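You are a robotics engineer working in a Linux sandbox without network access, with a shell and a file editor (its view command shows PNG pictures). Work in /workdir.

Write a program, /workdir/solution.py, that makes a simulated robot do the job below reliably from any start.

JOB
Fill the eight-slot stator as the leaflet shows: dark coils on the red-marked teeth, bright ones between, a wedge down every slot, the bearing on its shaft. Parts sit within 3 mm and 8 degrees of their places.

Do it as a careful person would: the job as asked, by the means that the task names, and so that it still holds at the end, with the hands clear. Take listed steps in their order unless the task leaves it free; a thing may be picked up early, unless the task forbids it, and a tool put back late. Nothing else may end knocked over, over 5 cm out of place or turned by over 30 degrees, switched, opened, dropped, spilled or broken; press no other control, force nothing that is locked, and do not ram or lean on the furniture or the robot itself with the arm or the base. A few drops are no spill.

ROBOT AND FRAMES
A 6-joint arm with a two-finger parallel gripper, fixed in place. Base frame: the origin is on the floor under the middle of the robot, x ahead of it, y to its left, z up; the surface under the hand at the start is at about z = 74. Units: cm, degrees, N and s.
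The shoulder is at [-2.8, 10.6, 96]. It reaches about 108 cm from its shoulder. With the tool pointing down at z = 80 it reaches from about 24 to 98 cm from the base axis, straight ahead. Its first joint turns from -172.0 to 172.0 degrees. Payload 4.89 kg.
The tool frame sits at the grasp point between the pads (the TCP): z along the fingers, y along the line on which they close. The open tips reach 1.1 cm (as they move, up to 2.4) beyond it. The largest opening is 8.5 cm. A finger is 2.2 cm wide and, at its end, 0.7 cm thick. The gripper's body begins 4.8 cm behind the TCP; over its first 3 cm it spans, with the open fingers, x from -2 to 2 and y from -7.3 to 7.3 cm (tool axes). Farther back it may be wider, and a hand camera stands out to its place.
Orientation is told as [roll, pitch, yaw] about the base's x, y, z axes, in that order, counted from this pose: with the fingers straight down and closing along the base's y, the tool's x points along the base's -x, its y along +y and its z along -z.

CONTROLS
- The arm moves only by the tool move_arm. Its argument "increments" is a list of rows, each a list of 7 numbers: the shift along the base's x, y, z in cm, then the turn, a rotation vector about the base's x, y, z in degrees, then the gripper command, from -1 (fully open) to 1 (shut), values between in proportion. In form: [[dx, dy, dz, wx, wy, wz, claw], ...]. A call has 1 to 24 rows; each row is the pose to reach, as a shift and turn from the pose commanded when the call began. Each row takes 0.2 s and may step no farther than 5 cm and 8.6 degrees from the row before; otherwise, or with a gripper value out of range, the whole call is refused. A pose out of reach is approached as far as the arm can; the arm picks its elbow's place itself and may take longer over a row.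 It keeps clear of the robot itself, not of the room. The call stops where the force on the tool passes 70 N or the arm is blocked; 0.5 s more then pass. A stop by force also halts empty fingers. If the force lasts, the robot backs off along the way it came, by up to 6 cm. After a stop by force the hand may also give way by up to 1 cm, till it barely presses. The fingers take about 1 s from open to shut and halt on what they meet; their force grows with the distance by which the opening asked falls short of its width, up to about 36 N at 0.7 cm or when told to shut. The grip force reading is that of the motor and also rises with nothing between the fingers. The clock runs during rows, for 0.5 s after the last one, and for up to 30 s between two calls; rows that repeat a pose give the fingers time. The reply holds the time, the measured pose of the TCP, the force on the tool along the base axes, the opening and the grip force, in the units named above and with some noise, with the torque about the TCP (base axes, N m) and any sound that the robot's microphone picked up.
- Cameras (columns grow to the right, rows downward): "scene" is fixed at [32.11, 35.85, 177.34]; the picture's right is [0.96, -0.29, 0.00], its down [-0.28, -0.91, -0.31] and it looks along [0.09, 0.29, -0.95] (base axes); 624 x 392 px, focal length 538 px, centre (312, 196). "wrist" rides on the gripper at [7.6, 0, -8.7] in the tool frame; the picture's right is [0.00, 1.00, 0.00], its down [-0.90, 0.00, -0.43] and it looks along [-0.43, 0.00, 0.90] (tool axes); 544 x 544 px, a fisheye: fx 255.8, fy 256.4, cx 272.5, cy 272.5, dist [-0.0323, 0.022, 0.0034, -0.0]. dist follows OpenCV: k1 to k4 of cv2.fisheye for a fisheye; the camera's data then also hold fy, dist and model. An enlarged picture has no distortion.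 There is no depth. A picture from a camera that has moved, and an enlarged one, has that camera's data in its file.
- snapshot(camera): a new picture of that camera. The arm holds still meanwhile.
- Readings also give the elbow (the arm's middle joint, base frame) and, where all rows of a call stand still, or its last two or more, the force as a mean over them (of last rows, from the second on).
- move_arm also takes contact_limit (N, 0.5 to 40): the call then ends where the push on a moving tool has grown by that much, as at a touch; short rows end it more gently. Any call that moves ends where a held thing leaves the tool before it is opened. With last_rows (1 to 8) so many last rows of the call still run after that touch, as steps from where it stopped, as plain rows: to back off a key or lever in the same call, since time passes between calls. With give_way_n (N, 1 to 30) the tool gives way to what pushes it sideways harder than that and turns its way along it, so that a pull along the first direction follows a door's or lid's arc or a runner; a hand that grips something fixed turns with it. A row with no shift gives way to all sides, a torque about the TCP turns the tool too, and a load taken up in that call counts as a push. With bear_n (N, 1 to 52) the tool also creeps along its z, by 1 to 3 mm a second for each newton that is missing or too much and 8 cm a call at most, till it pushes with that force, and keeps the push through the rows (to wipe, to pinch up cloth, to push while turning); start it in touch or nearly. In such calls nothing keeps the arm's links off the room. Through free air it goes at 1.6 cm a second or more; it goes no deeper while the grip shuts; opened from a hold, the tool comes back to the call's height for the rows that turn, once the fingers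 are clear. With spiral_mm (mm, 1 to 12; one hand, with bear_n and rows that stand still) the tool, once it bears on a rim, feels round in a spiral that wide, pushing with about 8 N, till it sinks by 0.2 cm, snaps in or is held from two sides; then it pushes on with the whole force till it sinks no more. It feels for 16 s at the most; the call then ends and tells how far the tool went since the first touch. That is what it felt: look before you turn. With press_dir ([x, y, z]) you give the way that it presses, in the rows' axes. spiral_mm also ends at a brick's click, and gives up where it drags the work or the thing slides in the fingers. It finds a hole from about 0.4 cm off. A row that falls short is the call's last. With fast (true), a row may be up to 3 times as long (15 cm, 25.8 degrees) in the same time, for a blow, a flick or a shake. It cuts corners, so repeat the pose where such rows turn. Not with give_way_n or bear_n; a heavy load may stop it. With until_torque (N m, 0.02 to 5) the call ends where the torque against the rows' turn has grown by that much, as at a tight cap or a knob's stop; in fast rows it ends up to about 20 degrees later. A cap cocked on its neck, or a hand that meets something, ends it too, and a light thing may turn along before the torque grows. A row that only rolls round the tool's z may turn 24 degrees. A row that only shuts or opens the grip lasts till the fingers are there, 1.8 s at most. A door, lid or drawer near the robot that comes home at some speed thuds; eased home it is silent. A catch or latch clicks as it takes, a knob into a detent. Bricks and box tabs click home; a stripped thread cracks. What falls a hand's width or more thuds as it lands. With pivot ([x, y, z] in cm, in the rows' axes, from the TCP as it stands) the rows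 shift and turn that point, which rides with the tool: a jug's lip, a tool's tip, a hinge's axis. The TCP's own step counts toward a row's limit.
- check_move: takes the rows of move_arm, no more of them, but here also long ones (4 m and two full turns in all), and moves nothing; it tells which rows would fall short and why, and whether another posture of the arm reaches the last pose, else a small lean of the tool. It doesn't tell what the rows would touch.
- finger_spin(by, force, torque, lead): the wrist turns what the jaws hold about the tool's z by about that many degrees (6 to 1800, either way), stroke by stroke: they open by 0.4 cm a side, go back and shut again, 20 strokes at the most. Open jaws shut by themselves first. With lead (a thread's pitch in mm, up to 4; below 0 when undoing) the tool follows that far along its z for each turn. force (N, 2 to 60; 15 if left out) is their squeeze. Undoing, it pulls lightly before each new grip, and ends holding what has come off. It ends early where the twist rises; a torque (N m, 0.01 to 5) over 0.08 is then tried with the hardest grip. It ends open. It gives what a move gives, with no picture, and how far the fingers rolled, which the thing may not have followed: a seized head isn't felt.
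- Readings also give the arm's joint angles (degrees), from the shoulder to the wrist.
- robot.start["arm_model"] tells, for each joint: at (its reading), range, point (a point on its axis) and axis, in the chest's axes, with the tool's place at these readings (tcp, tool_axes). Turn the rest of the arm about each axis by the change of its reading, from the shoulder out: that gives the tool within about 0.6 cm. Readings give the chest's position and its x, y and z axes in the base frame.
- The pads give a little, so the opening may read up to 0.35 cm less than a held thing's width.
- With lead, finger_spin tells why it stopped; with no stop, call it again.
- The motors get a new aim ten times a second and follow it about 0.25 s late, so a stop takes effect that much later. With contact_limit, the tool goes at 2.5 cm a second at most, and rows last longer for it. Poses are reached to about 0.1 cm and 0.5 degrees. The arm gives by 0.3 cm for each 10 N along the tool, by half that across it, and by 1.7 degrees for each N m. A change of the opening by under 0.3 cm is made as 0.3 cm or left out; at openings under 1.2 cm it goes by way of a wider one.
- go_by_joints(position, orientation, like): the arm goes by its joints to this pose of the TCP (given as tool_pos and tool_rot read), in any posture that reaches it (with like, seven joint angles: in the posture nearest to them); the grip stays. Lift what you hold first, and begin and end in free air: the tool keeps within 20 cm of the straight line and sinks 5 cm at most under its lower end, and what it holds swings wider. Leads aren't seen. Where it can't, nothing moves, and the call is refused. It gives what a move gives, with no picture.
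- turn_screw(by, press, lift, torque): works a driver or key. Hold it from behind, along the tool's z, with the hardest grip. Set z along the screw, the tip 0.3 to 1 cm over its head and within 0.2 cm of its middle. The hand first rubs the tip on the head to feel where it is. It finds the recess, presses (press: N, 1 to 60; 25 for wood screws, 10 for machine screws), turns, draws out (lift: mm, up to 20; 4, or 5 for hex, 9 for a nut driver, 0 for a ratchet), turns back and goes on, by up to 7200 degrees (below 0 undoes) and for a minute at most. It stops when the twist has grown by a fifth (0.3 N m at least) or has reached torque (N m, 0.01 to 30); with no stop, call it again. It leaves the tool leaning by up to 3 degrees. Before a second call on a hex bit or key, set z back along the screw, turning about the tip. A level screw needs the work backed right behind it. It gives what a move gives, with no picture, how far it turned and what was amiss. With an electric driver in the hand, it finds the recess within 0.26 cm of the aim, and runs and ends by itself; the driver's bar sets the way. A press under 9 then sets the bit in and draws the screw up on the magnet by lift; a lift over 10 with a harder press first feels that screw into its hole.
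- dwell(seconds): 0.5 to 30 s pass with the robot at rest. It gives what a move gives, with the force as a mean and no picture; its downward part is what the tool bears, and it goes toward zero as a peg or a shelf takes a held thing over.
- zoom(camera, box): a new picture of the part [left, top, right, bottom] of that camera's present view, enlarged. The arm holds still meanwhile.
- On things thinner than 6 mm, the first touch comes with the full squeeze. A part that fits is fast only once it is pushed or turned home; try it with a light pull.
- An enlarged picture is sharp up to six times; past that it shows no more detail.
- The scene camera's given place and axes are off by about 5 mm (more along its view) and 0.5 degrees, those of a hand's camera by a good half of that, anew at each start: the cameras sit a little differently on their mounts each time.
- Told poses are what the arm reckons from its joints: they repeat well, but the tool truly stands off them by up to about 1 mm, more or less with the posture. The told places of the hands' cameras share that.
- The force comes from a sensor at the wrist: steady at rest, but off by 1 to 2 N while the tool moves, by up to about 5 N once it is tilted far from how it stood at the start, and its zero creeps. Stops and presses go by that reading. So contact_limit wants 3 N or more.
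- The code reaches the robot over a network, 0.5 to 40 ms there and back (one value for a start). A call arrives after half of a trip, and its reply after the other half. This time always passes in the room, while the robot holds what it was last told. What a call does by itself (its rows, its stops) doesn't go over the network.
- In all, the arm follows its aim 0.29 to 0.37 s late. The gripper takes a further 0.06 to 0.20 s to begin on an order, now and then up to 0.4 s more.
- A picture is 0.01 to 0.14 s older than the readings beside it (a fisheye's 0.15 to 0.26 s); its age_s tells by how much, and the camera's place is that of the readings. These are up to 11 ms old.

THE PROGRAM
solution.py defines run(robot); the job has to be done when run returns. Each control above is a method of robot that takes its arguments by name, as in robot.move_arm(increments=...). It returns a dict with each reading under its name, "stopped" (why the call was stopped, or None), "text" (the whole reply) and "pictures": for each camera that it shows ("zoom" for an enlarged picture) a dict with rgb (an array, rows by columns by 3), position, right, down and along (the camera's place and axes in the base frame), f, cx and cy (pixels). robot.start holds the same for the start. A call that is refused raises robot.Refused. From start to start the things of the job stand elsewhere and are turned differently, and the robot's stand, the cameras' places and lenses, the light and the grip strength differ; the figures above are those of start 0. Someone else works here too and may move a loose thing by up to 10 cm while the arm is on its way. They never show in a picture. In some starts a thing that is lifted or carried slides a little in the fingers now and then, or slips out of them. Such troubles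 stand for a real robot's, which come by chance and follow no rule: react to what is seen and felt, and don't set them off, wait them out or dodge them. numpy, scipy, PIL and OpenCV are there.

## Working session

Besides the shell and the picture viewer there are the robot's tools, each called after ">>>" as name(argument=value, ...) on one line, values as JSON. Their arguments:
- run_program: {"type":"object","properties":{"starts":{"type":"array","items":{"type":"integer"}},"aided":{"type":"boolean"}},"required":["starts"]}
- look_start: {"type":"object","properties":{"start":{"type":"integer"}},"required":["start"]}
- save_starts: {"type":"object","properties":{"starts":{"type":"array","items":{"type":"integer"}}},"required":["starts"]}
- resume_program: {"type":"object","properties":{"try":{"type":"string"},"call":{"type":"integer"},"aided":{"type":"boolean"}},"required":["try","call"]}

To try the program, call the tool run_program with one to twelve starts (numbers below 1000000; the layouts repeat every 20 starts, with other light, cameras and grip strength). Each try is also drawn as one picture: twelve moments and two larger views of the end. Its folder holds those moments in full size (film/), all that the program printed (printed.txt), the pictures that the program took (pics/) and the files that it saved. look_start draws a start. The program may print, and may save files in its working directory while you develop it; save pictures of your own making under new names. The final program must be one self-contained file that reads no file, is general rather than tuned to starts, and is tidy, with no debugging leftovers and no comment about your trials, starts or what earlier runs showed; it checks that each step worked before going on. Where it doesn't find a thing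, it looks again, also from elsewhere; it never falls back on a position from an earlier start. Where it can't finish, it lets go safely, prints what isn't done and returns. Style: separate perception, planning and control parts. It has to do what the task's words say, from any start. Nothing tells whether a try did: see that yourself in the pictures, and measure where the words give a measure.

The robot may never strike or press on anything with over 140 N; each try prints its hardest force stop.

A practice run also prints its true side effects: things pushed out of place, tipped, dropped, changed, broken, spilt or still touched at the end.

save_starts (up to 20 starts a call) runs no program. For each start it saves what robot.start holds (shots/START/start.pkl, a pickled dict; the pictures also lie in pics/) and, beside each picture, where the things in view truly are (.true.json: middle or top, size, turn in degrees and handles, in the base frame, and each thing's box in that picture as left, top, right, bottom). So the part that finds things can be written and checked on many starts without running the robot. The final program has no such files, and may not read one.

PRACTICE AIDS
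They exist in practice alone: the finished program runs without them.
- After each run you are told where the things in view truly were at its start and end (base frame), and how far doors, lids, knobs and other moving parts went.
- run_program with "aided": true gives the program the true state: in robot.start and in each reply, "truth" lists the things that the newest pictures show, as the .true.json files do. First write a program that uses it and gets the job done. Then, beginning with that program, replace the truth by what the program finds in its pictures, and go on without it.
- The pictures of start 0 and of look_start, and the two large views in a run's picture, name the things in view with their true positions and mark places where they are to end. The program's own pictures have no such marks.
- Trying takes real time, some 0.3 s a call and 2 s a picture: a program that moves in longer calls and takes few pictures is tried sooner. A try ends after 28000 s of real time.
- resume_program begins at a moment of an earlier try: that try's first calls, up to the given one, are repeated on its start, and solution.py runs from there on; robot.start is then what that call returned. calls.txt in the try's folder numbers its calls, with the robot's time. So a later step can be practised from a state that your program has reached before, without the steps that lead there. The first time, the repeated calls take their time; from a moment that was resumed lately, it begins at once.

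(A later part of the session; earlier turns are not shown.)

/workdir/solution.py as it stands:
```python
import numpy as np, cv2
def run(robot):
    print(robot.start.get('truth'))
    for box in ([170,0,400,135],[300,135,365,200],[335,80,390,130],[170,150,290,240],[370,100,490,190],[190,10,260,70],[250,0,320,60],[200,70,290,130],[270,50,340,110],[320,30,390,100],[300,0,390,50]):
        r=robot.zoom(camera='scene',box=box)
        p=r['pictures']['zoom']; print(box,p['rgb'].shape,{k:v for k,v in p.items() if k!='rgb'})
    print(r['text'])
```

```bash
cd /workdir; ls runs/004_start2 runs/004_start2/pics; head -c 1500 runs/004_start2/printed.txt; cat > mont.py <<'E'
import sys,cv2,numpy as np
def mont(files,out,cols,scale=1.0):
    ims=[cv2.imread(f) if isinstance(f,str) else f for f in files]
    h=max(i.shape[0] for i in ims); w=max(i.shape[1] for i in ims)
    ims=[cv2.copyMakeBorder(i,0,h-i.shape[0],0,w-i.shape[1],cv2.BORDER_CONSTANT) for i in ims]
    while len(ims)%cols: ims.append(ims[0]*0)
    m=np.vstack([np.hstack(ims[r:r+cols]) for r in range(0,len(ims),cols)])
    if scale!=1: m=cv2.resize(m,None,fx=scale,fy=scale,interpolation=cv2.INTER_AREA if scale<1 else cv2.INTER_CUBIC)
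    cv2.imwrite(out,m)
if __name__=='__main__':
    mont(sys.argv[4:],sys.argv[1],int(sys.argv[2]),float(sys.argv[3]))
E
python3 mont.py pics/m.png 3 1 runs/004_start2/pics/*zoom*.png
```

```text
runs/004_start2:
calls.txt
film
film.png
pics
printed.txt
solution.py

runs/004_start2/pics:
000_scene.json
000_scene.png
000_wrist.json
000_wrist.png
001_zoom.json
001_zoom.png
002_zoom.json
002_zoom.png
003_zoom.json
003_zoom.png
004_zoom.json
004_zoom.png
005_zoom.json
005_zoom.png
006_zoom.json
006_zoom.png
007_zoom.json
007_zoom.png
008_zoom.json
008_zoom.png
009_zoom.json
009_zoom.png
010_zoom.json
010_zoom.png
011_zoom.json
011_zoom.png
[{'name': 'dark running coil', 'centre': [20.2, 88.0, 77.4], 'size': [1.6, 2.6, 4.4], 'yaw': 45.0, 'tilt': 0, 'foot_top_z': [75.2, 79.6]}, {'name': 'broad bamboo wedge', 'centre': [53.4, 54.8, 76.8], 'size': [0.3, 3.8, 3.2], 'yaw': 45.0, 'tilt': 0, 'foot_top_z': [75.2, 78.4]}, {'name': 'bright starting coil', 'centre': [25.1, 93.0, 77.4], 'size': [1.6, 2.6, 4.4], 'yaw': 45.0, 'tilt': 0, 'foot_top_z': [75.2, 79.6]}, {'name': 'broad bamboo wedge', 'centre': [56.9, 51.3, 76.8], 'size': [0.3, 3.8, 3.2], 'yaw': 45.0, 'tilt': 0, 'foot_top_z': [75.2, 78.4]}, {'name': 'dark running coil', 'centre': [28.6, 89.4, 77.4], 'size': [1.6, 2.6, 4.4], 'yaw': 45.0, 'tilt': 0, 'foot_top_z': [75.2, 79.6]}, {'name': 'broad bamboo wedge', 'centre': [60.5, 47.7, 76.8], 'size': [0.3, 3.8, 3.2], 'yaw': 45.0, 'tilt': 0, 'foot_top_z': [75.2, 78.4]}, {'name': 'bright starting coil', 'centre': [23.7, 84.5, 77.4], 'size': [1.6, 2.6, 4.4], 'yaw': 45.0, 'tilt': 0, 'foot_top_z': [75.2, 79.6]}, {'name': 'broad bamboo wedge', 'centre': [64.0, 44.2, 76.8], 'size': [0.3, 3.8, 3.2], 'yaw': 45.0, 'tilt': 0, 'foot_top_z': [75.2, 78.4]}, {'name': 'dark running coil', 'centre': [27.2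, 81.0, 77.4], 'size': [1.6, 2.6, 4.4], 'yaw': 45.0, 'tilt': 0, 'foot_top_z': [75.2, 79.6]}, {'name': 'broad bamboo wedge', 'centre': [58.3, 59.7, 76.8], 'size': [0.3, 3.8, 3.2], 'yaw': 45.0, 'tilt': 0, 'foot_top_z': [75.2, 78.4]}, {'name': 'bright starting coil', 'centre': [32.2, 85.9, 77.4], 'size': [1.6, 2.6, 4.4], 'yaw': 45.0, 'tilt':
```

View /workdir/pics/m.png

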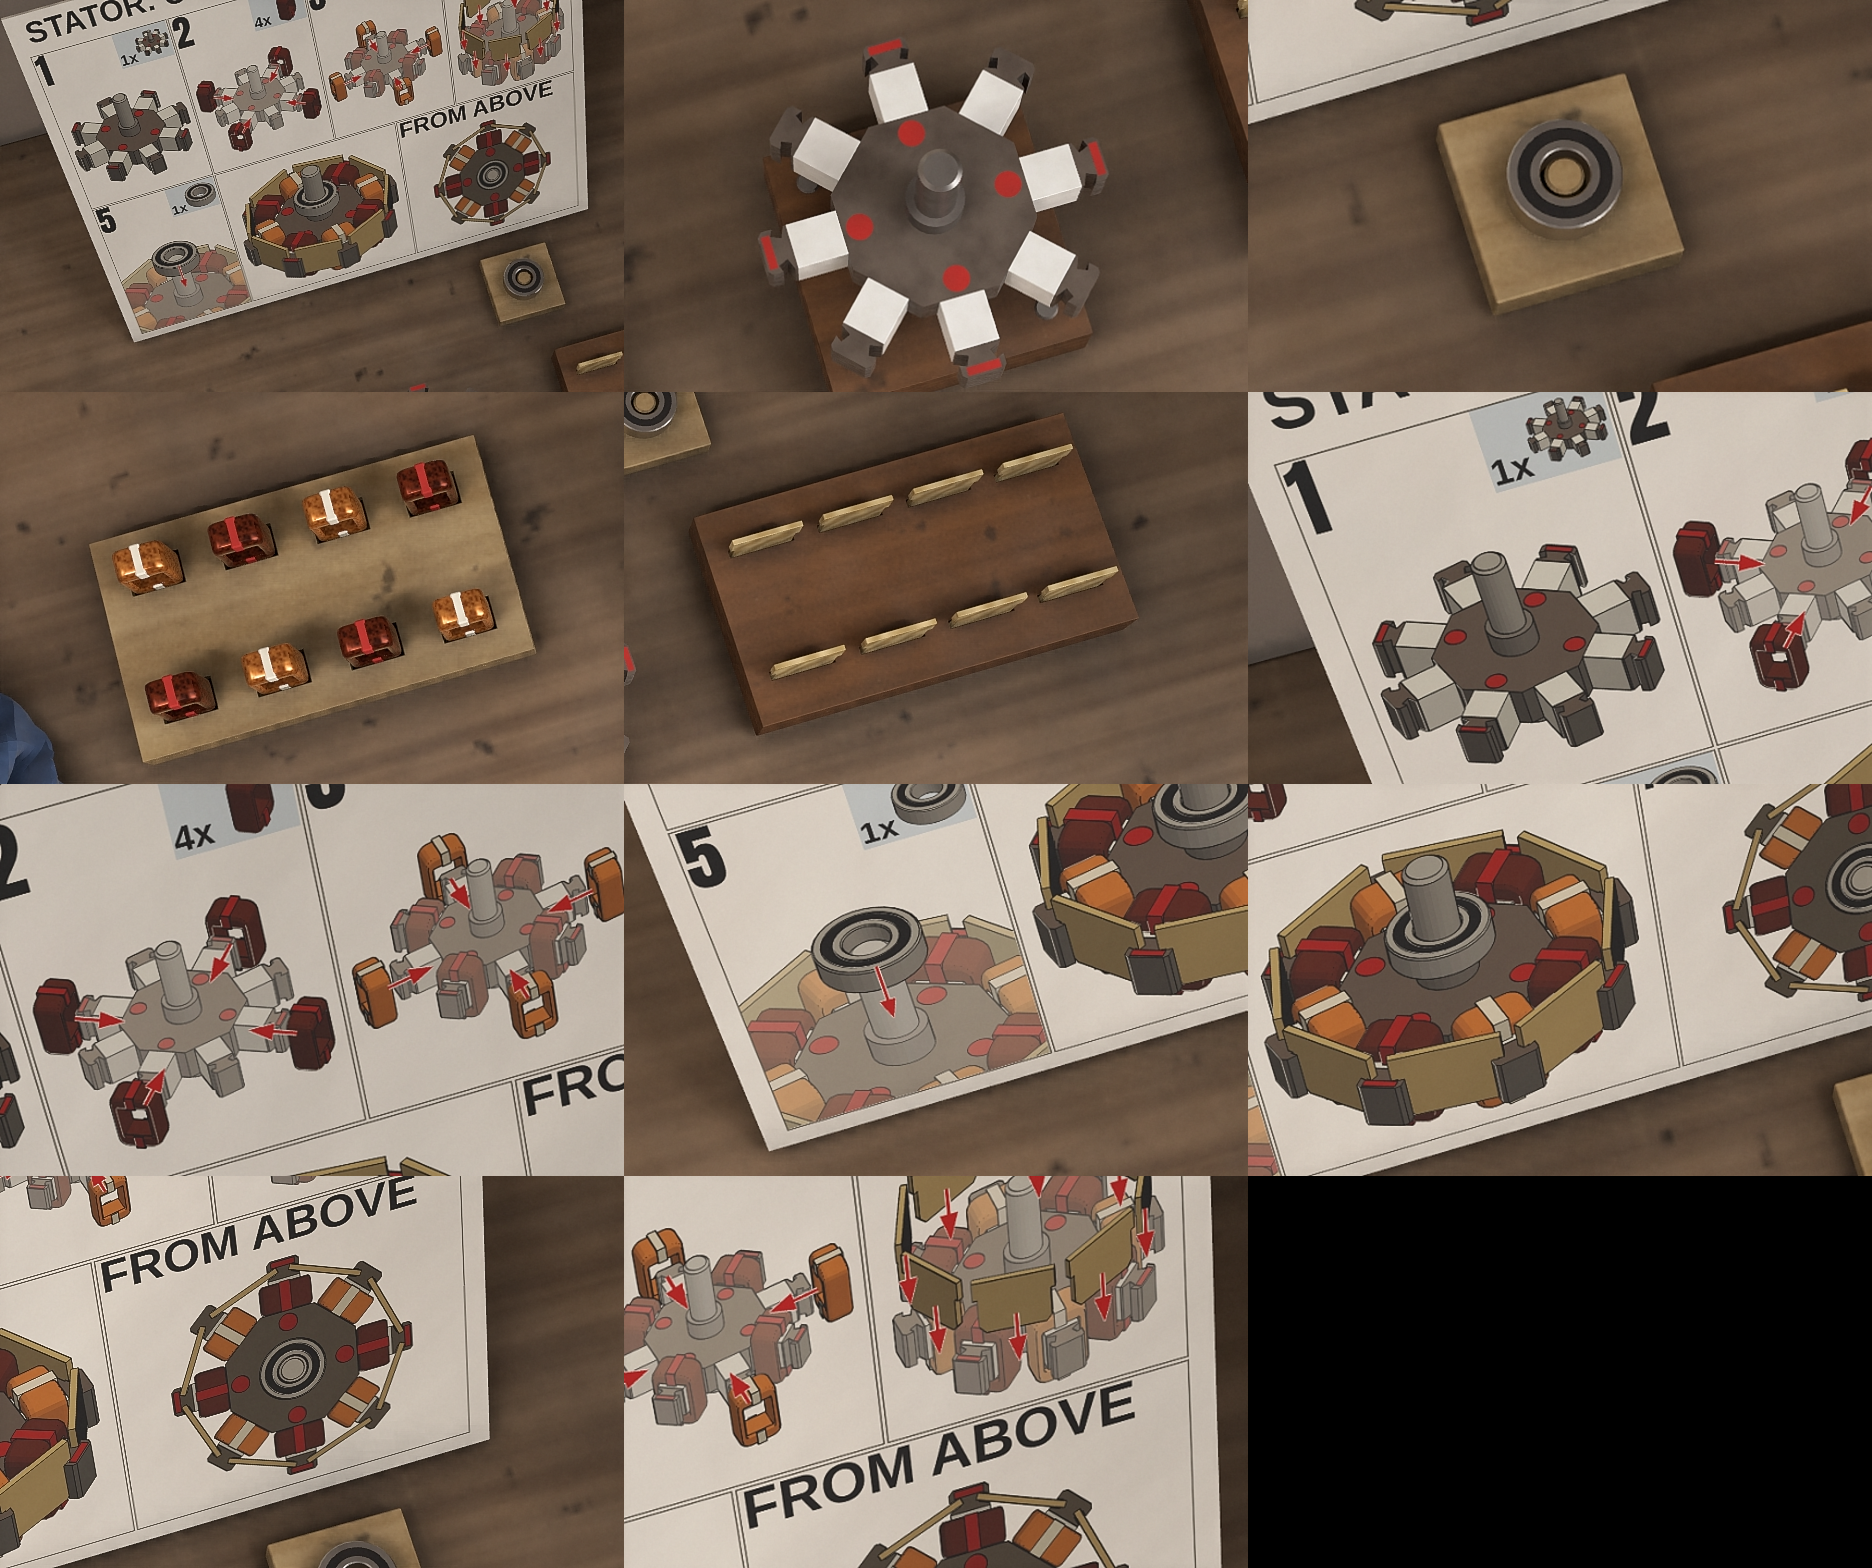

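```bash
cd /workdir; cat > devlib.py <<'E'
import numpy as np, cv2, pickle, time
from scipy.spatial.transform import Rotation as Rot
R0=np.diag([-1.,1.,-1.])
def rpy(r,p,y): return Rot.from_euler('xyz',[r,p,y],degrees=True).as_matrix()
class Arm:
    def __init__(s,robot):
        s.r=robot; s.last=robot.start
        s.p=np.array(robot.start['tool_pos'],float); s.R=rpy(*robot.start['tool_rot']); s.g=1-2*min(8.5,robot.start['finger_gap'])/8.5
    def go(s,p=None,R=None,g=None,step=4.5,hold=1,**kw):
        p=s.p if p is None else np.array(p,float); R=s.R if R is None else R; g=s.g if g is None else g
        while True:
            d=p-s.p; w=Rot.from_matrix(R@s.R.T).as_rotvec(degrees=True)
            n=max(1,int(np.ceil(max(np.linalg.norm(d)/step,np.linalg.norm(w)/8.0))))
            m=min(n,24-hold)
            rows=[[*(d*k/n),*(w*k/n),g] for k in range(1,m+1)]
            if m==n: rows+= [rows[-1]]*hold
            s.last=s.r.move_arm(increments=[[float(x) for x in r] for r in rows],**kw)
            s.g=g
            if s.last['stopped']:
                print('STOP',s.last['stopped'])
                s.p=np.array(s.last['tool_pos'],float); s.R=rpy(*s.last['tool_rot']); return s.last
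            s.p=s.p+d*m/n; s.R=Rot.from_rotvec(w*m/n,degrees=True).as_matrix()@s.R
            if m==n: return s.last
def fish_project(c,P):
    q=np.array(P,float)-c['position']
    x,y,z=q@c['right'],q@c['down'],q@c['along']
    if c.get('model')!='fisheye': return np.stack([c['cx']+c['f']*x/z,c['cy']+c.get('fy',c['f'])*y/z],-1)
    r=np.hypot(x,y); t=np.arctan2(r,z); k=c['dist']
    td=t*(1+k[0]*t**2+k[1]*t**4+k[2]*t**6+k[3]*t**8)
    return np.stack([c['cx']+c['f']*td*x/r,c['cy']+c['fy']*td*y/r],-1)
E
cat > main.py <<'E'
def run(robot):
    a=Arm(robot); log=[]
    S=np.array([44.6,68.6,82.])
    t0=time.time()
    r=a.go([S[0]-3,S[1]-3,100],rpy(0,0,45)); print(r['text']); print(r.keys(), r['pictures'].keys(), time.time()-t0)
    def look(P,half):
        r=robot.snapshot(camera='wrist'); c=r['pictures']['wrist']; log.append(r)
        u=fish_project(c,P)
        r=robot.zoom(camera='wrist',box=[int(u[0]-half),int(u[1]-half),int(u[0]+half),int(u[1]+half)]); log.append(r)
        print(r['text'], {k:v for k,v in r['pictures']['zoom'].items() if k!='rgb'})
    look(S,70)
    for yaw in (45,0,-45,90,135):
        d=rpy(0,0,yaw)@[1,0,0]
        a.go(S+d*0+[0,0,12],rpy(0,0,yaw)); look(S,90)
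    for yaw in (45,22.5,0):
        d=rpy(0,0,yaw)@[1,0,0]
        a.go(S-d*9+[0,0,12],rpy(0,0,yaw))
        a.go(S-d*9+[0,0,3],rpy(0,0,yaw)@rpy(0,-30,0)); look(S,110); look(S-d*5,45)
        a.go(S-d*9+[0,0,12],rpy(0,0,yaw))
    pickle.dump(log,open('log.pkl','wb'))
E
cat devlib.py main.py > solution.py
```

```text
(no output)
```

>>> run_program(starts=[2])

```text
start 2: the program ran to its end; ended at 30 s after 39 calls; force stops 0; side effects: none; picture: runs/005_start2/film.png
truly, at the start (base frame, cm): dark running coil middle [20.2, 88.0, 77.4], turned 45.0 degrees; broad bamboo wedge middle [53.4, 54.8, 76.8], turned 45.0 degrees; bright starting coil middle [25.1, 93.0, 77.4], turned 45.0 degrees; broad bamboo wedge middle [56.9, 51.3, 76.8], turned 45.0 degrees; dark running coil middle [28.6, 89.4, 77.4], turned 45.0 degrees; broad bamboo wedge middle [60.5, 47.7, 76.8], turned 45.0 degrees; bright starting coil middle [23.7, 84.5, 77.4], turned 45.0 degrees; broad bamboo wedge middle [64.0, 44.2, 76.8], turned 45.0 degrees; dark running coil middle [27.2, 81.0, 77.4], turned 45.0 degrees; broad bamboo wedge middle [58.3, 59.7, 76.8], turned 45.0 degrees; bright starting coil middle [32.2, 85.9, 77.4], turned 45.0 degrees; broad bamboo wedge middle [61.9, 56.2, 76.8], turned 45.0 degrees; dark running coil middle [35.7, 82.4, 77.4], turned 45.0 degrees; broad bamboo wedge middle [65.4, 52.7, 76.8], turned 45.0 degrees; bright starting coil middle [30.8, 77.4, 77.4], turned 45.0 degrees; broad bamboo wedge middle [68.9, 49.1, 76.8], turned 45.0 degrees
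truly, at the end (base frame, cm): dark running coil middle [20.2, 88.0, 77.4], turned 45.0 degrees; bright starting coil middle [25.1, 93.0, 77.4], turned 45.0 degrees; dark running coil middle [28.6, 89.4, 77.4], turned 45.0 degrees; bright starting coil middle [23.7, 84.5, 77.4], turned 45.0 degrees; dark running coil middle [27.2, 81.0, 77.4], turned 45.0 degrees; broad bamboo wedge middle [58.3, 59.7, 76.8], turned 45.0 degrees; bright starting coil middle [32.2, 85.9, 77.4], turned 45.0 degrees; broad bamboo wedge middle [61.9, 56.2, 76.8], turned 45.0 degrees; dark running coil middle [35.7, 82.4, 77.4], turned 45.0 degrees; broad bamboo wedge middle [65.4, 52.7, 76.8], turned 45.0 degrees; bright starting coil middle [30.8, 77.4, 77.4], turned 45.0 degrees; broad bamboo wedge middle [68.9, 49.1, 76.8], turned 45.0 degrees; stator ball bearing middle [62.6, 68.9, 75.7], turned -45.0 degrees; eight-slot stator middle [43.1, 67.2, 83.4], turned -45.0 degrees; stator leaflet middle [63.4, 88.6, 87.3], turned -44.0 degrees
times; it has an f, cx and cy of its own {'position': array([ 39.2 ,  73.93, 102.65]), 'right': array([ 0.7053,  0.7089, -0.0016]), 'down': array([ 0.6412, -0.637 ,  0.4277]), 'along': array([ 0.3022, -0.3027, -0.9039]), 'f': 682.1, 'cx': 270.1, 'cy': 347.7, 'age_s': 0.251}
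2.67 times; it has an f, cx and cy of its own {'position': array([ 44.61,  60.95, 102.64]), 'right': array([-1.    , -0.0031,  0.0019]), 'down': array([-0.002 ,  0.9042,  0.4272]), 'along': array([-0.0031,  0.4272, -0.9042]), 'f': 683.0, 'cx': 276.7, 'cy': 344.7, 'age_s': 0.248}
2.67 times; it has an f, cx and cy of its own {'position': array([ 49.96,  63.17, 102.63]), 'right': array([-0.7096, -0.7046,  0.0032]), 'down': array([-0.636 ,  0.6424,  0.4276]), 'along': array([-0.3034,  0.3013, -0.904 ]), 'f': 683.0, 'cx': 276.7, 'cy': 344.7, 'age_s': 0.231}
1.85 times; it has an f, cx and cy of its own {'position': array([30.53, 54.45, 88.66]), 'right': array([-0.7084,  0.7058,  0.0014]), 'down': array([0.4018, 0.4016, 0.823 ]), 'along': array([ 0.5804,  0.5835, -0.5681]), 'f': 472.2, 'cx': 273.2, 'cy': 86.3, 'age_s': 0.245}
5.69 times; it has an f, cx and cy of its own {'position': array([30.53, 54.45, 88.66]), 'right': array([-0.7084,  0.7058,  0.0014]), 'down': array([0.4018, 0.4016, 0.823 ]), 'along': array([ 0.5804,  0.5835, -0.5681]), 'f': 1455.5, 'cx': 274.8, 'cy': -7.9, 'age_s': 0.231}
1.85 times; it has an f, cx and cy of its own {'position': array([26.2 , 61.  , 88.65]), 'right': array([-0.379 ,  0.9254, -0.0011]), 'down': array([0.5239, 0.2155, 0.824 ]), 'along': array([ 0.7628,  0.3117, -0.5665]), 'f': 472.2, 'cx': 270.4, 'cy': 86.3, 'age_s': 0.228}
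5.69 times; it has an f, cx and cy of its own {'position': array([26.2 , 61.  , 88.65]), 'right': array([-0.379 ,  0.9254, -0.0011]), 'down': array([0.5239, 0.2155, 0.8241]), 'along': array([ 0.7628,  0.3117, -0.5665]), 'f': 1455.5, 'cx': 268.8, 'cy': -7.9, 'age_s': 0.225}
1.85 times; it has an f, cx and cy of its own {'position': array([24.69, 68.63, 88.73]), 'right': array([ 0.0039,  1.    , -0.0019]), 'down': array([ 5.687e-01, -7.000e-04,  8.225e-01]), 'along': array([ 0.8225, -0.0043, -0.5687]), 'f': 473.5, 'cx': 270.4, 'cy': 88.5, 'age_s': 0.232}
5.71 times; it has an f, cx and cy of its own {'position': array([24.69, 68.63, 88.73]), 'right': array([ 0.0039,  1.    , -0.0019]), 'down': array([ 5.687e-01, -7.000e-04,  8.226e-01]), 'along': array([ 0.8226, -0.0043, -0.5687]), 'f': 1459.5, 'cx': 268.8, 'cy': -2.8, 'age_s': 0.239}
```

```bash
cd /workdir; ls runs/005_start2 runs/005_start2/pics | head -30; head -c 1500 runs/005_start2/printed.txt; cat runs/005_start2/calls.txt | head -8; python3 mont.py pics/m.png 4 0.9 runs/005_start2/pics/*zoom*.png
```

```text
runs/005_start2:
calls.txt
film
film.png
log.pkl
pics
printed.txt
solution.py

runs/005_start2/pics:
000_scene.json
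000_scene.png
000_wrist.json
000_wrist.png
002_wrist.json
002_wrist.png
003_zoom.json
003_zoom.png
005_wrist.json
005_wrist.png
006_zoom.json
006_zoom.png
009_wrist.json
009_wrist.png
010_zoom.json
010_zoom.png
012_wrist.json
012_wrist.png
013_zoom.json
013_zoom.png
time_s: 2.3
tool_pos: [41.56, 65.61, 99.98]
tool_rot: [0.0, 0.2, 45.2]
contact_force: [0.1, -0.2, -0.3]
moment: [0.03, -0.02, 0.02]
finger_gap: 8.53
grasp_force: 0.1
joint angles: [51.2, 35.7, 0.0, 63.5, 99.1, 90.0, 6.0]
elbow: [20.98, 19.79, 130.52]
joints allow a turn about the tool's z of: [160.0, -180.0]
chest position: [0.01, -0.01, 96.0]
chest axes: [[1.0, 0.0, 0.0], [0.0, 1.0, 0.0], [0.0, 0.0, 1.0]]
dict_keys(['stopped', 'text', 'time_s', 'tool_pos', 'tool_rot', 'contact_force', 'moment', 'finger_gap', 'grasp_force', 'joint angles', 'elbow', "joints allow a turn about the tool's z of", 'chest position', 'chest axes', 'pictures']) dict_keys([]) 0.8669772148132324
3.66 times; it has an f, cx and cy of its own {'position': array([ 36.21,  60.17, 108.64]), 'right': array([-7.094e-01,  7.048e-01,  2.000e-04]), 'down': array([0.6374, 0.6415, 0.4269]), 'along': array([ 0.3007,  0.303 , -0.9043]), 'f': 935.4, 'cx': 274.0, 'cy': 294.3, 'age_s': 0.25}
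2.67 times; it has an f, cx and cy of its own {'position': array([ 39.26,  63.16, 102.62]), 'right': array([-7.091e-01,  7.051e-01,  2.000e-04]), 'down': array([0.6376, 0.6411, 0.427 ]), 'along': array([ 0.301 ,  0.303 , -0.9042]), 'f': 683.0, 'cx': 273.6, 'cy': 344.7, 'age_s': 0.242}
2.67 times; it has an f, cx and cy of its own {'position': array([ 36.99,  68.53, 102.64]), 'right': array([-2.7e-03,  1.0e+00, -6.0e-04]), 'down': array([0.9039, 0.0027, 0.4277]), 'along': array([ 4.277e-01,  6.000e-04, -9.039e-01]), 'f': 682.1, 'cx'1 2.3 s move_arm
2 2.3 s snapshot
3 2.3 s zoom
4 3.6 s move_arm
5 3.6 s snapshot
6 3.6 s zoom
7 5.7 s move_arm
8 5.7 s snapshot
```

View /workdir/pics/m.png

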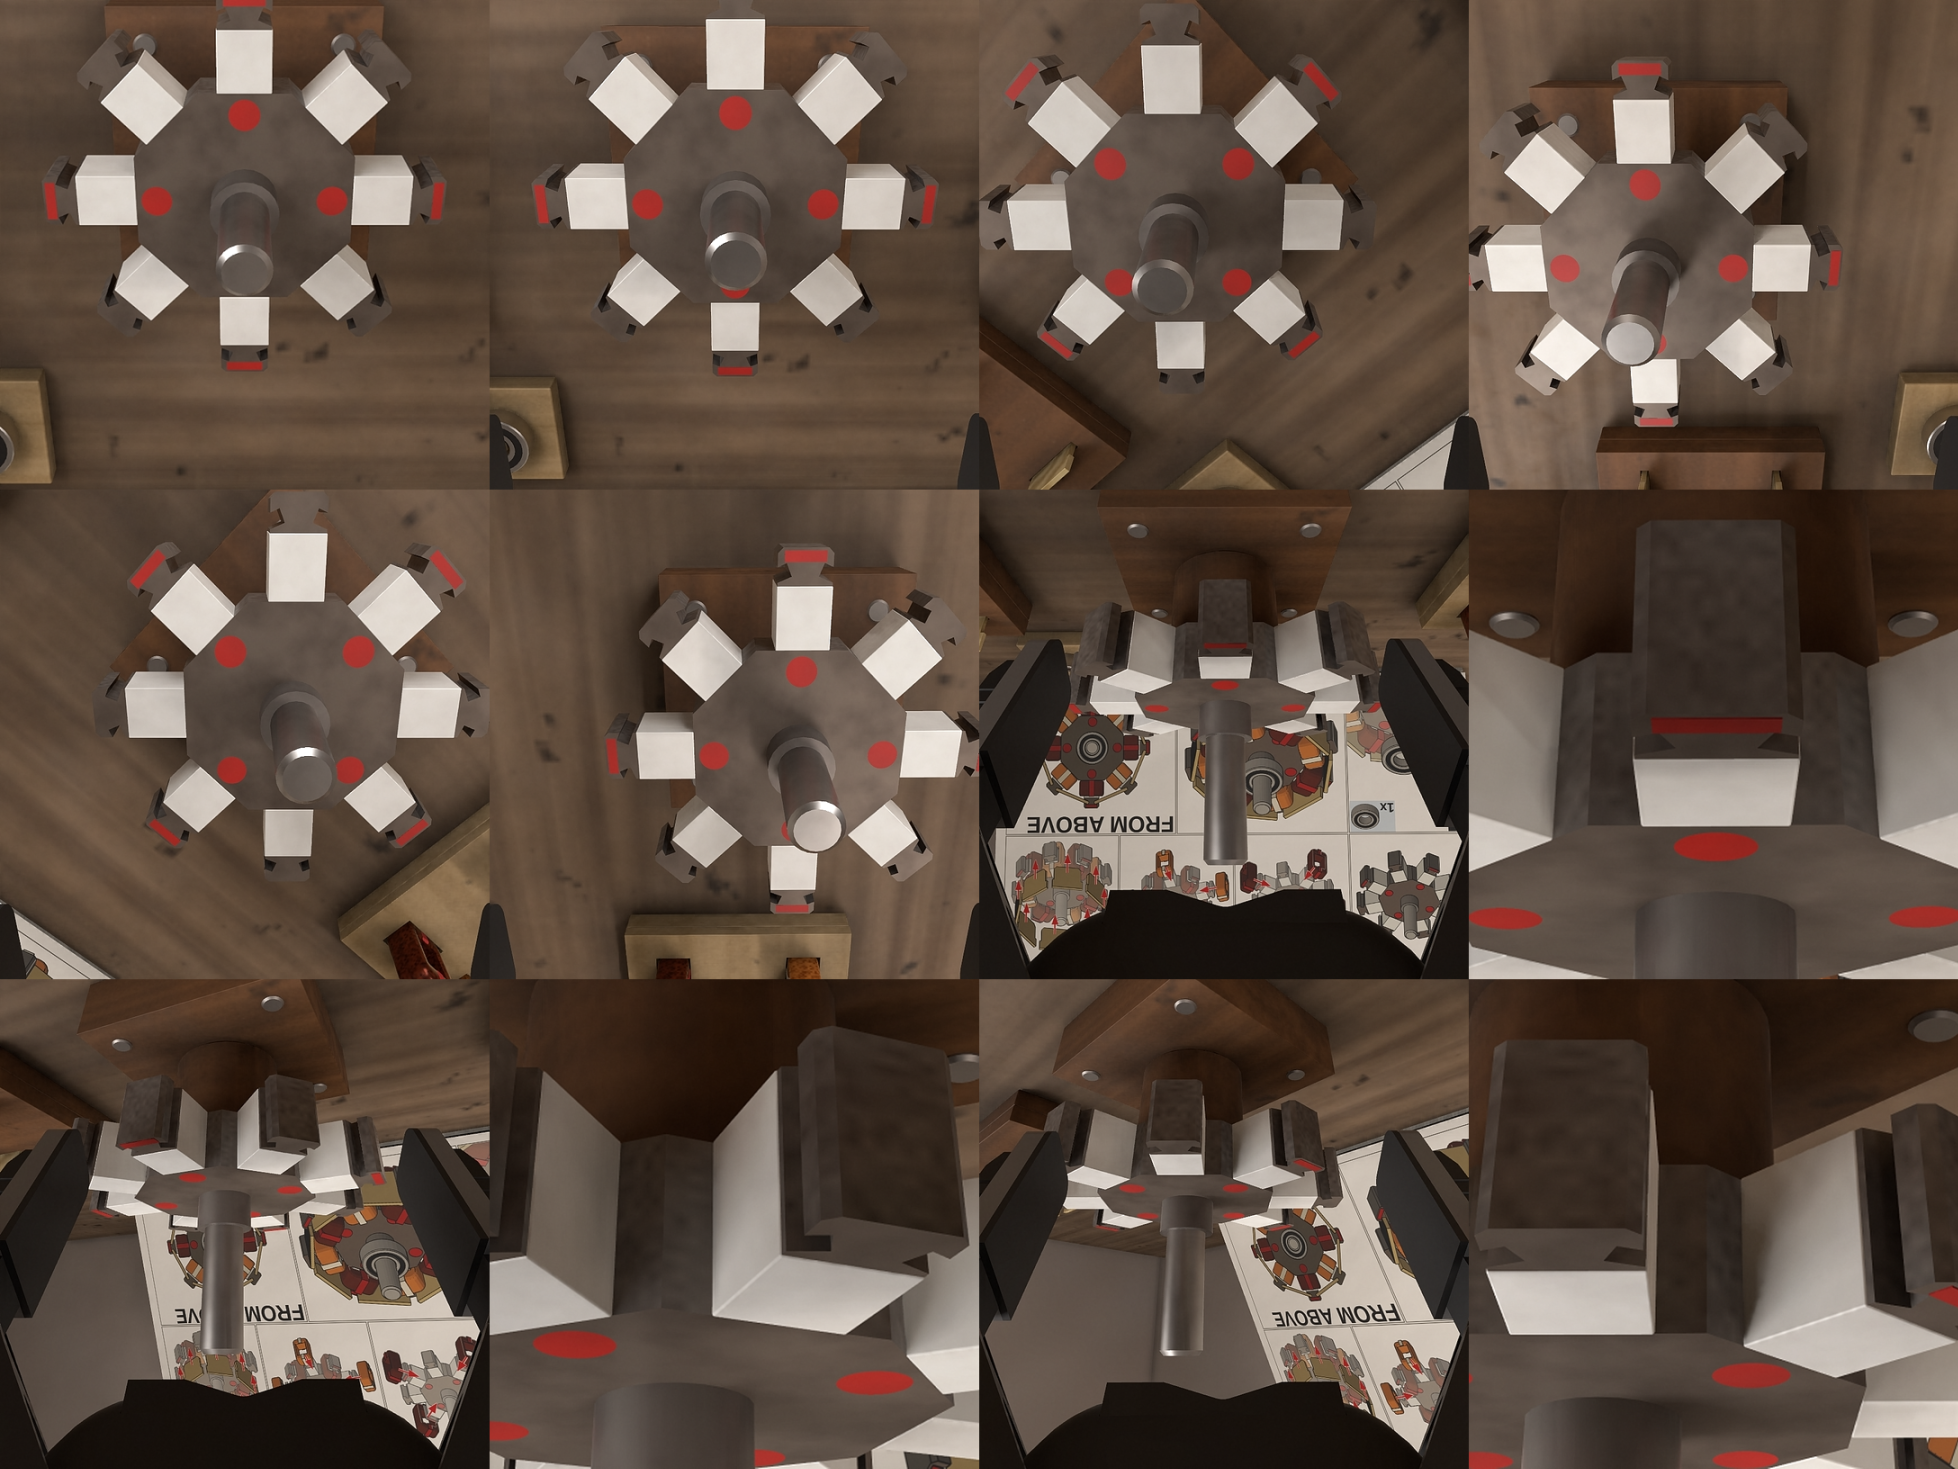

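View /workdir/runs/005_start2/film.png

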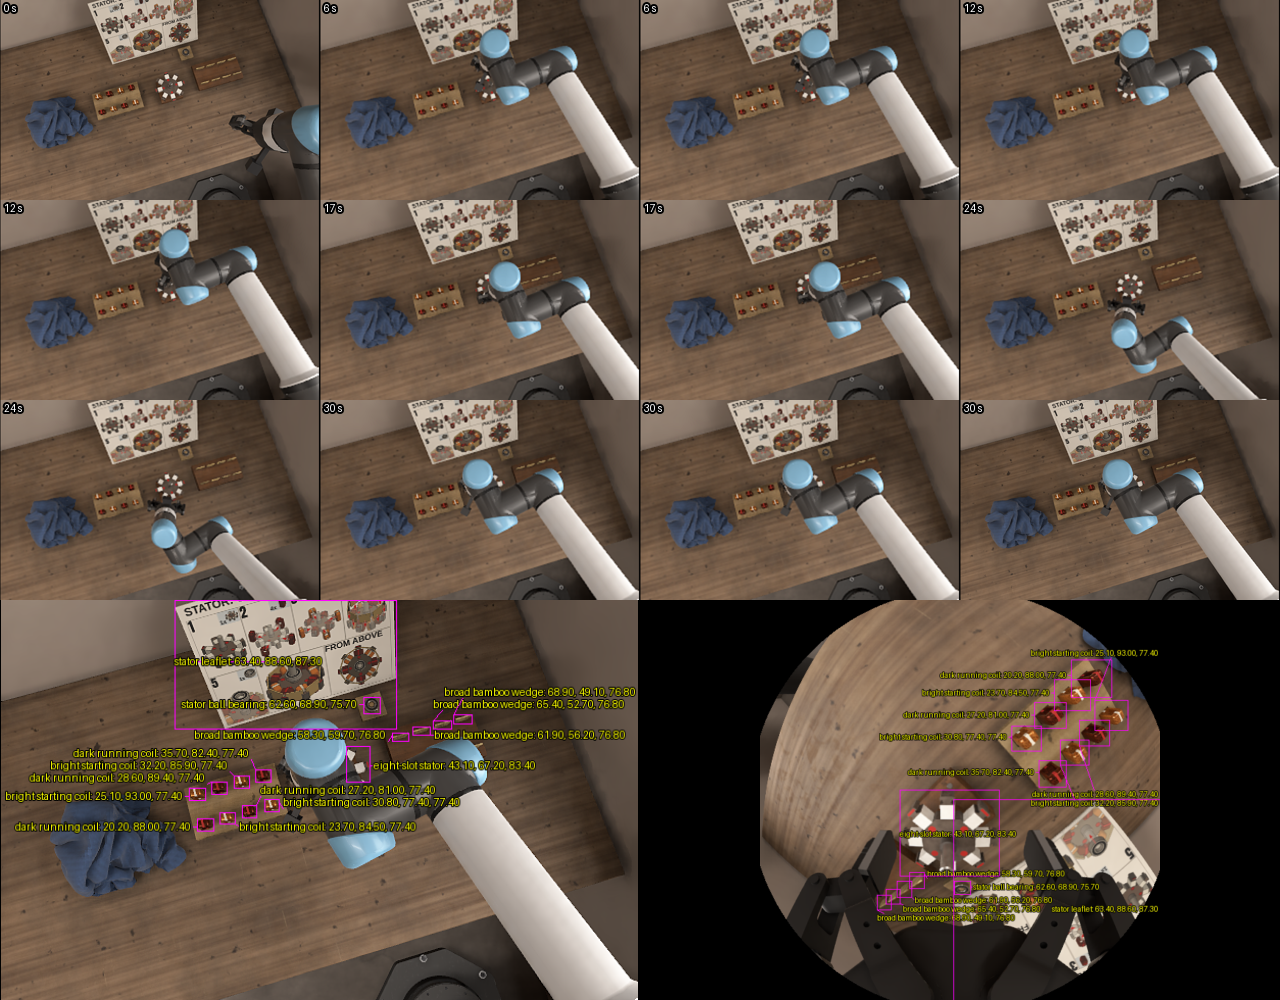

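```bash
cd /workdir; cat > an1.py <<'E'
import pickle,numpy as np,cv2
from scipy.optimize import least_squares
from devlib import *
log=pickle.load(open('runs/005_start2/log.pkl','rb'))
Z=[(r,r['pictures']['zoom']) for r in log if 'zoom' in r['pictures']]
def camR(c): return np.stack([c['right'],c['down'],c['along']],1)
def proj(c,P,he=np.zeros(6)):
    R=camR(c); p=c['position']+R@he[:3]; R=R@Rot.from_rotvec(he[3:],degrees=True).as_matrix()
    q=(np.array(P,float)-p)@R
    return np.stack([c['cx']+c['f']*q[...,0]/q[...,2],c['cy']+c['f']*q[...,1]/q[...,2]],-1)
obs=[]
for i,(r,c) in enumerate(Z[:6]):
    im=c['rgb'].astype(float)
    red=(im[...,0]-np.maximum(im[...,1],im[...,2]))/(im[...,0]+20)
    n,lab,st,cen=cv2.connectedComponentsWithStats((red>0.5).astype(np.uint8))
    for k in range(1,n):
        if st[k,4]>100:
            ys,xs=np.nonzero(lab==k); ev=np.linalg.eigvalsh(np.cov(xs,ys))
            print(i,cen[k].round(1),st[k,4],np.sqrt(ev).round(1))
    print(r['tool_pos'],r['tool_rot'],r['joint angles'])
    Rt=rpy(*r['tool_rot'])@R0
    print('cam in tool',Rt.T@(c['position']-r['tool_pos']),(Rt.T@camR(c)).round(4).T.tolist())
E
python3 an1.py
```

```text
0 [270.9   3. ] 325 [ 2.  13.4]
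0 [271.  127.7] 935 [8.5 8.7]
0 [485.7 222.6] 413 [ 3.  11.5]
0 [ 56.3 223.1] 409 [ 3.  11.3]
0 [173.8 223.1] 813 [7.7 8.4]
0 [368.4 222.9] 811 [7.7 8.4]
0 [271.5 406.1] 334 [ 2.5 10.8]Traceback (most recent call last):
  File "/workdir/an1.py", line 20, in <module>
    print(r['tool_pos'],r['tool_rot'],r['joint angles'])
          ~^^^^^^^^^^^^
KeyError: 'tool_pos'
```

```bash
cd /workdir; cat > an1.py <<'E'
import pickle,numpy as np,cv2
from scipy.optimize import least_squares
from devlib import *
np.set_printoptions(suppress=True,precision=3,linewidth=150)
log=pickle.load(open('runs/005_start2/log.pkl','rb'))
print(log[0].keys(),log[0]['text'])
Z=[(r,r['pictures']['zoom']) for r in log if 'zoom' in r['pictures']]
def camR(c): return np.stack([c['right'],c['down'],c['along']],1)
def proj(c,P,he=np.zeros(6)):
    R=camR(c); p=c['position']+R@he[:3]; R=R@Rot.from_rotvec(he[3:],degrees=True).as_matrix()
    q=(np.array(P,float)-p)@R
    return np.stack([c['cx']+c['f']*q[...,0]/q[...,2],c['cy']+c['f']*q[...,1]/q[...,2]],-1)
obs=[]
def model(x):
    cx,cy,cz,yaw,r1,r2,dz=x[:7]
    a=np.radians(yaw+90*np.arange(4))
    return np.vstack([np.c_[cx+r*np.cos(a),cy+r*np.sin(a),np.full(4,z)] for r,z in((r1,cz),(r2,cz+dz))])
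x0=np.r_[43.1,67.2,83,45,2.3,5,0,np.zeros(6)]
for i,(r,c) in enumerate(Z[:6]):
    im=c['rgb'].astype(float)
    red=(im[...,0]-np.maximum(im[...,1],im[...,2]))/(im[...,0]+20)
    n,lab,st,cen=cv2.connectedComponentsWithStats((red>0.45).astype(np.uint8))
    u=proj(c,model(x0))
    for k in range(1,n):
        if st[k,4]>100 and st[k,0]>0 and st[k,1]>0 and st[k,0]+st[k,2]<544:
            ys,xs=np.nonzero(lab==k); ev=np.sqrt(np.linalg.eigvalsh(np.cov(xs,ys)))
            d=np.linalg.norm(u-cen[k],axis=1); j=d.argmin()
            if d[j]<40 and ((j<4 and ev[0]/ev[1]>.85) or (j>=4 and ev[0]/ev[1]<.4)): obs.append((i,j,cen[k]))
print(len(obs))
def res(x):
    M=model(x); return np.concatenate([proj(Z[i][1],M[j],x[7:])-u for i,j,u in obs]+[x[7:10]/0.3*.3,x[10:]/.3*.3])
s=least_squares(res,x0,loss='soft_l1'); print(s.x); print(s.fun[:-6].reshape(-1,2).std(0))
for (i,j,u),e in zip(obs,s.fun[:-6].reshape(-1,2)): print(i,j,e)
print(np.sqrt(np.diag(np.linalg.inv(s.jac.T@s.jac))))
E
python3 an1.py
```

```text
dict_keys(['stopped', 'text', 'taken', 'pictures']) taken
29
[43.133 67.116 83.744 44.936  2.759  6.104 -0.044  0.026  0.271  0.171  0.022  0.062  0.235]
[0.291 0.247]
0 2 [ 0.032 -0.07 ]
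0 5 [0.027 0.012]
0 3 [-0.038 -0.082]
0 1 [-0.116  0.124]
0 4 [ 0.041 -0.084]
1 2 [0.188 0.051]
1 3 [-0.096  0.41 ]
1 1 [0.596 0.294]
1 4 [0.412 0.791]
2 2 [ 0.1   -0.194]
2 1 [-0.028 -0.03 ]
2 3 [0.419 0.054]
2 0 [-0.138  0.099]
2 4 [-0.168  0.056]
3 1 [0.018 0.058]
3 4 [-0.098 -0.164]
3 0 [-0.246  0.058]
3 2 [ 0.187 -0.098]
3 7 [-0.504 -0.53 ]
4 3 [-0.3   -0.275]
4 2 [-0.364 -0.341]
4 0 [-0.305 -0.139]
4 1 [-0.682  0.005]
4 4 [-0.196 -0.141]
4 5 [ 0.    -0.319]
5 3 [0.138 0.032]
5 0 [0.329 0.184]
5 2 [0.304 0.068]
5 5 [0.481 0.323]
[0.022 0.024 1.054 0.515 0.034 0.073 0.049 0.06  0.44  0.924 0.22  0.14  0.547]
```

```bash
cd /workdir; cat >> devlib.py <<'E'
def camR(c): return np.stack([c['right'],c['down'],c['along']],1)
class Eye:
    def __init__(s,arm):
        s.a=arm; st=arm.r.start; c=st['pictures']['wrist']; s.c={k:v for k,v in c.items() if k!='rgb'}
        Rt=rpy(*st['tool_rot']); s.t=Rt.T@(c['position']-st['tool_pos']); s.R=Rt.T@camR(c); s.log=[]
    def cam(s):
        c=dict(s.c); R=s.a.R@s.R; c.update(position=s.a.p+s.a.R@s.t,right=R[:,0],down=R[:,1],along=R[:,2]); return c
    def look(s,P,rad,tag=''):
        c=s.cam(); u=fish_project(c,P); h=max(8,c['f']*rad/np.linalg.norm(np.array(P)-c['position']))
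        b=np.clip([u[0]-h,u[1]-h,u[0]+h,u[1]+h],0,544)
        z=s.a.r.zoom(camera='wrist',box=[int(round(x)) for x in b])['pictures']['zoom']
        z=dict(z); z['tag']=tag; z['state']={k:v for k,v in s.a.last.items() if k not in('pictures','truth')}; s.log.append(z); return z
    def snap(s,tag=''):
        z=dict(s.a.r.snapshot(camera='wrist')['pictures']['wrist']); z['tag']=tag; z['state']={k:v for k,v in s.a.last.items() if k not in('pictures','truth')}; s.log.append(z); return z
    def save(s): pickle.dump(s.log,open('log.pkl','wb'))
def claw(gap): return float(np.clip(1-2*gap/8.5,-1,1))
def show(r,tag=''):
    print(tag,r['time_s'],r['tool_pos'],r['tool_rot'],'F',r['contact_force'],'M',r['moment'],'gap',r['finger_gap'],r['grasp_force'],r['stopped'],{k:v for k,v in r.items() if k not in ('stopped','text','time_s','tool_pos','tool_rot','contact_force','moment','finger_gap','grasp_force','joint angles','elbow',"joints allow a turn about the tool's z of",'chest position','chest axes','pictures','truth')})
E
cat > main.py <<'E'
def run(robot):
    a=Arm(robot); e=Eye(a)
    S=np.array([43.13,67.12,83.7]); K=rpy(0,0,45); Z=np.array([0,0,1.])
    a.go(S+[0,0,15],K)
    # stator: camera above the near tooth / slot
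    for yaw in (45,67.5):
        Y=rpy(0,0,yaw)
        a.go(S+Y@[2.1,0,8],Y); e.look(S+Y@[-5.3,0,0],2.4,'tip'); e.look(S,7,'stator')
    for yaw,tilt in ((45,-35),(22.5,-35),(0,-20)):
        Y=rpy(0,0,yaw)
        a.go(S+Y@[-12,0,8],Y); a.go(S+Y@[-11,0,0],Y@rpy(0,tilt,0)); e.look(S+Y@[-5.3,0,-1.5],3,'side'); e.look(S,8,'side');a.go(S+Y@[-12,0,8],Y)
    # coil
    C=np.array([30.8,77.4,77.4])
    a.go(C+[0,0,17],K); a.go(C+K@[7.6,0,6],K); e.look(C+2*Z,2.5,'coiltop')
    a.go(C+K@[0,0,6],K); e.look(C,3,'coil'); e.look(C+K@[3,3,0],10,'coils')
    a.go(C+K@[-6,0,6],K); a.go(C+K@[-6,0,1],K@rpy(0,-35,0)); e.look(C,3,'coilside')
    a.go(C+K@[-6,0,17],K)
    Y=rpy(0,0,-45)
    C=np.array([20.2,88.0,77.4])
    a.go(C+Y@[0,0,17],Y);a.go(C+Y@[0,0,6],Y); e.look(C,3,'coil')
    a.go(C+Y@[0,0,17],Y)
    W=np.array([56.9,51.3,76.8])
    a.go(W+[0,0,17],K); a.go(W+K@[7.6,0,6],K); e.look(W+1.6*Z,2.5,'wtop')
    a.go(W+K@[0,0,6],K); e.look(W,3,'w')
    a.go(W+K@[-6,0,6],K); a.go(W+K@[-6,0,1],K@rpy(0,-35,0)); e.look(W,3,'wside')
    a.go(W+K@[-6,0,10],K); a.go(W+[0,0,10],Y); a.go(W+[0,0,6],Y); e.look(W,3,'w')
    B=np.array([62.6,68.9,75.7])
    a.go(W+[0,0,20],K); a.go(B+[0,0,20],K);a.go(B+K@[-2,0,6],K); e.look(B,3.5,'b')
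    a.go(B+K@[-2,0,20],K,g=1,hold=6); e.snap('shut'); e.look(a.p,3,'shut'); show(a.last)
    e.save()
E
cat devlib.py main.py > solution.py
```

```text
(no output)
```

>>> run_program(starts=[2])

```text
start 2: the program ran to its end; ended at 61 s after 55 calls; force stops 0; side effects: none; picture: runs/006_start2/film.png
truly, at the start (base frame, cm): dark running coil middle [20.2, 88.0, 77.4], turned 45.0 degrees; broad bamboo wedge middle [53.4, 54.8, 76.8], turned 45.0 degrees; bright starting coil middle [25.1, 93.0, 77.4], turned 45.0 degrees; broad bamboo wedge middle [56.9, 51.3, 76.8], turned 45.0 degrees; dark running coil middle [28.6, 89.4, 77.4], turned 45.0 degrees; broad bamboo wedge middle [60.5, 47.7, 76.8], turned 45.0 degrees; bright starting coil middle [23.7, 84.5, 77.4], turned 45.0 degrees; broad bamboo wedge middle [64.0, 44.2, 76.8], turned 45.0 degrees; dark running coil middle [27.2, 81.0, 77.4], turned 45.0 degrees; broad bamboo wedge middle [58.3, 59.7, 76.8], turned 45.0 degrees; bright starting coil middle [32.2, 85.9, 77.4], turned 45.0 degrees; broad bamboo wedge middle [61.9, 56.2, 76.8], turned 45.0 degrees; dark running coil middle [35.7, 82.4, 77.4], turned 45.0 degrees; broad bamboo wedge middle [65.4, 52.7, 76.8], turned 45.0 degrees; bright starting coil middle [30.8, 77.4, 77.4], turned 45.0 degrees; broad bamboo wedge middle [68.9, 49.1, 76.8], turned 45.0 degrees
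truly, at the end (base frame, cm): dark running coil middle [20.2, 88.0, 77.4], turned 45.0 degrees; broad bamboo wedge middle [53.4, 54.8, 76.8], turned 45.0 degrees; bright starting coil middle [25.1, 93.0, 77.4], turned 45.0 degrees; broad bamboo wedge middle [56.9, 51.3, 76.8], turned 45.0 degrees; dark running coil middle [28.6, 89.4, 77.4], turned 45.0 degrees; broad bamboo wedge middle [60.5, 47.7, 76.8], turned 45.0 degrees; bright starting coil middle [23.7, 84.5, 77.4], turned 45.0 degrees; broad bamboo wedge middle [64.0, 44.2, 76.8], turned 45.0 degrees; dark running coil middle [27.2, 81.0, 77.4], turned 45.0 degrees; broad bamboo wedge middle [58.3, 59.7, 76.8], turned 45.0 degrees; bright starting coil middle [32.2, 85.9, 77.4], turned 45.0 degrees; broad bamboo wedge middle [61.9, 56.2, 76.8], turned 45.0 degrees; dark running coil middle [35.7, 82.4, 77.4], turned 45.0 degrees; broad bamboo wedge middle [65.4, 52.7, 76.8], turned 45.0 degrees; bright starting coil middle [30.8, 77.4, 77.4], turned 45.0 degrees; broad bamboo wedge middle [68.9, 49.1, 76.8], turned 45.0 degrees
 61.2 [61.18, 67.53, 95.71] [0.2, -0.1, 44.9] F [0.0, 0.0, -0.2] M [-0.01, -0.03, 0.01] gap 0.0 19.0 None {'mean force': [0.02, -0.16, 0.08]}
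```

```bash
cd /workdir; python3 mont.py pics/m.png 4 0.9 $(ls runs/006_start2/pics/*zoom*.png | head -8);  python3 mont.py pics/m2.png 4 0.9 $(ls runs/006_start2/pics/*.png | tail -14)
```

```text
(no output)
```

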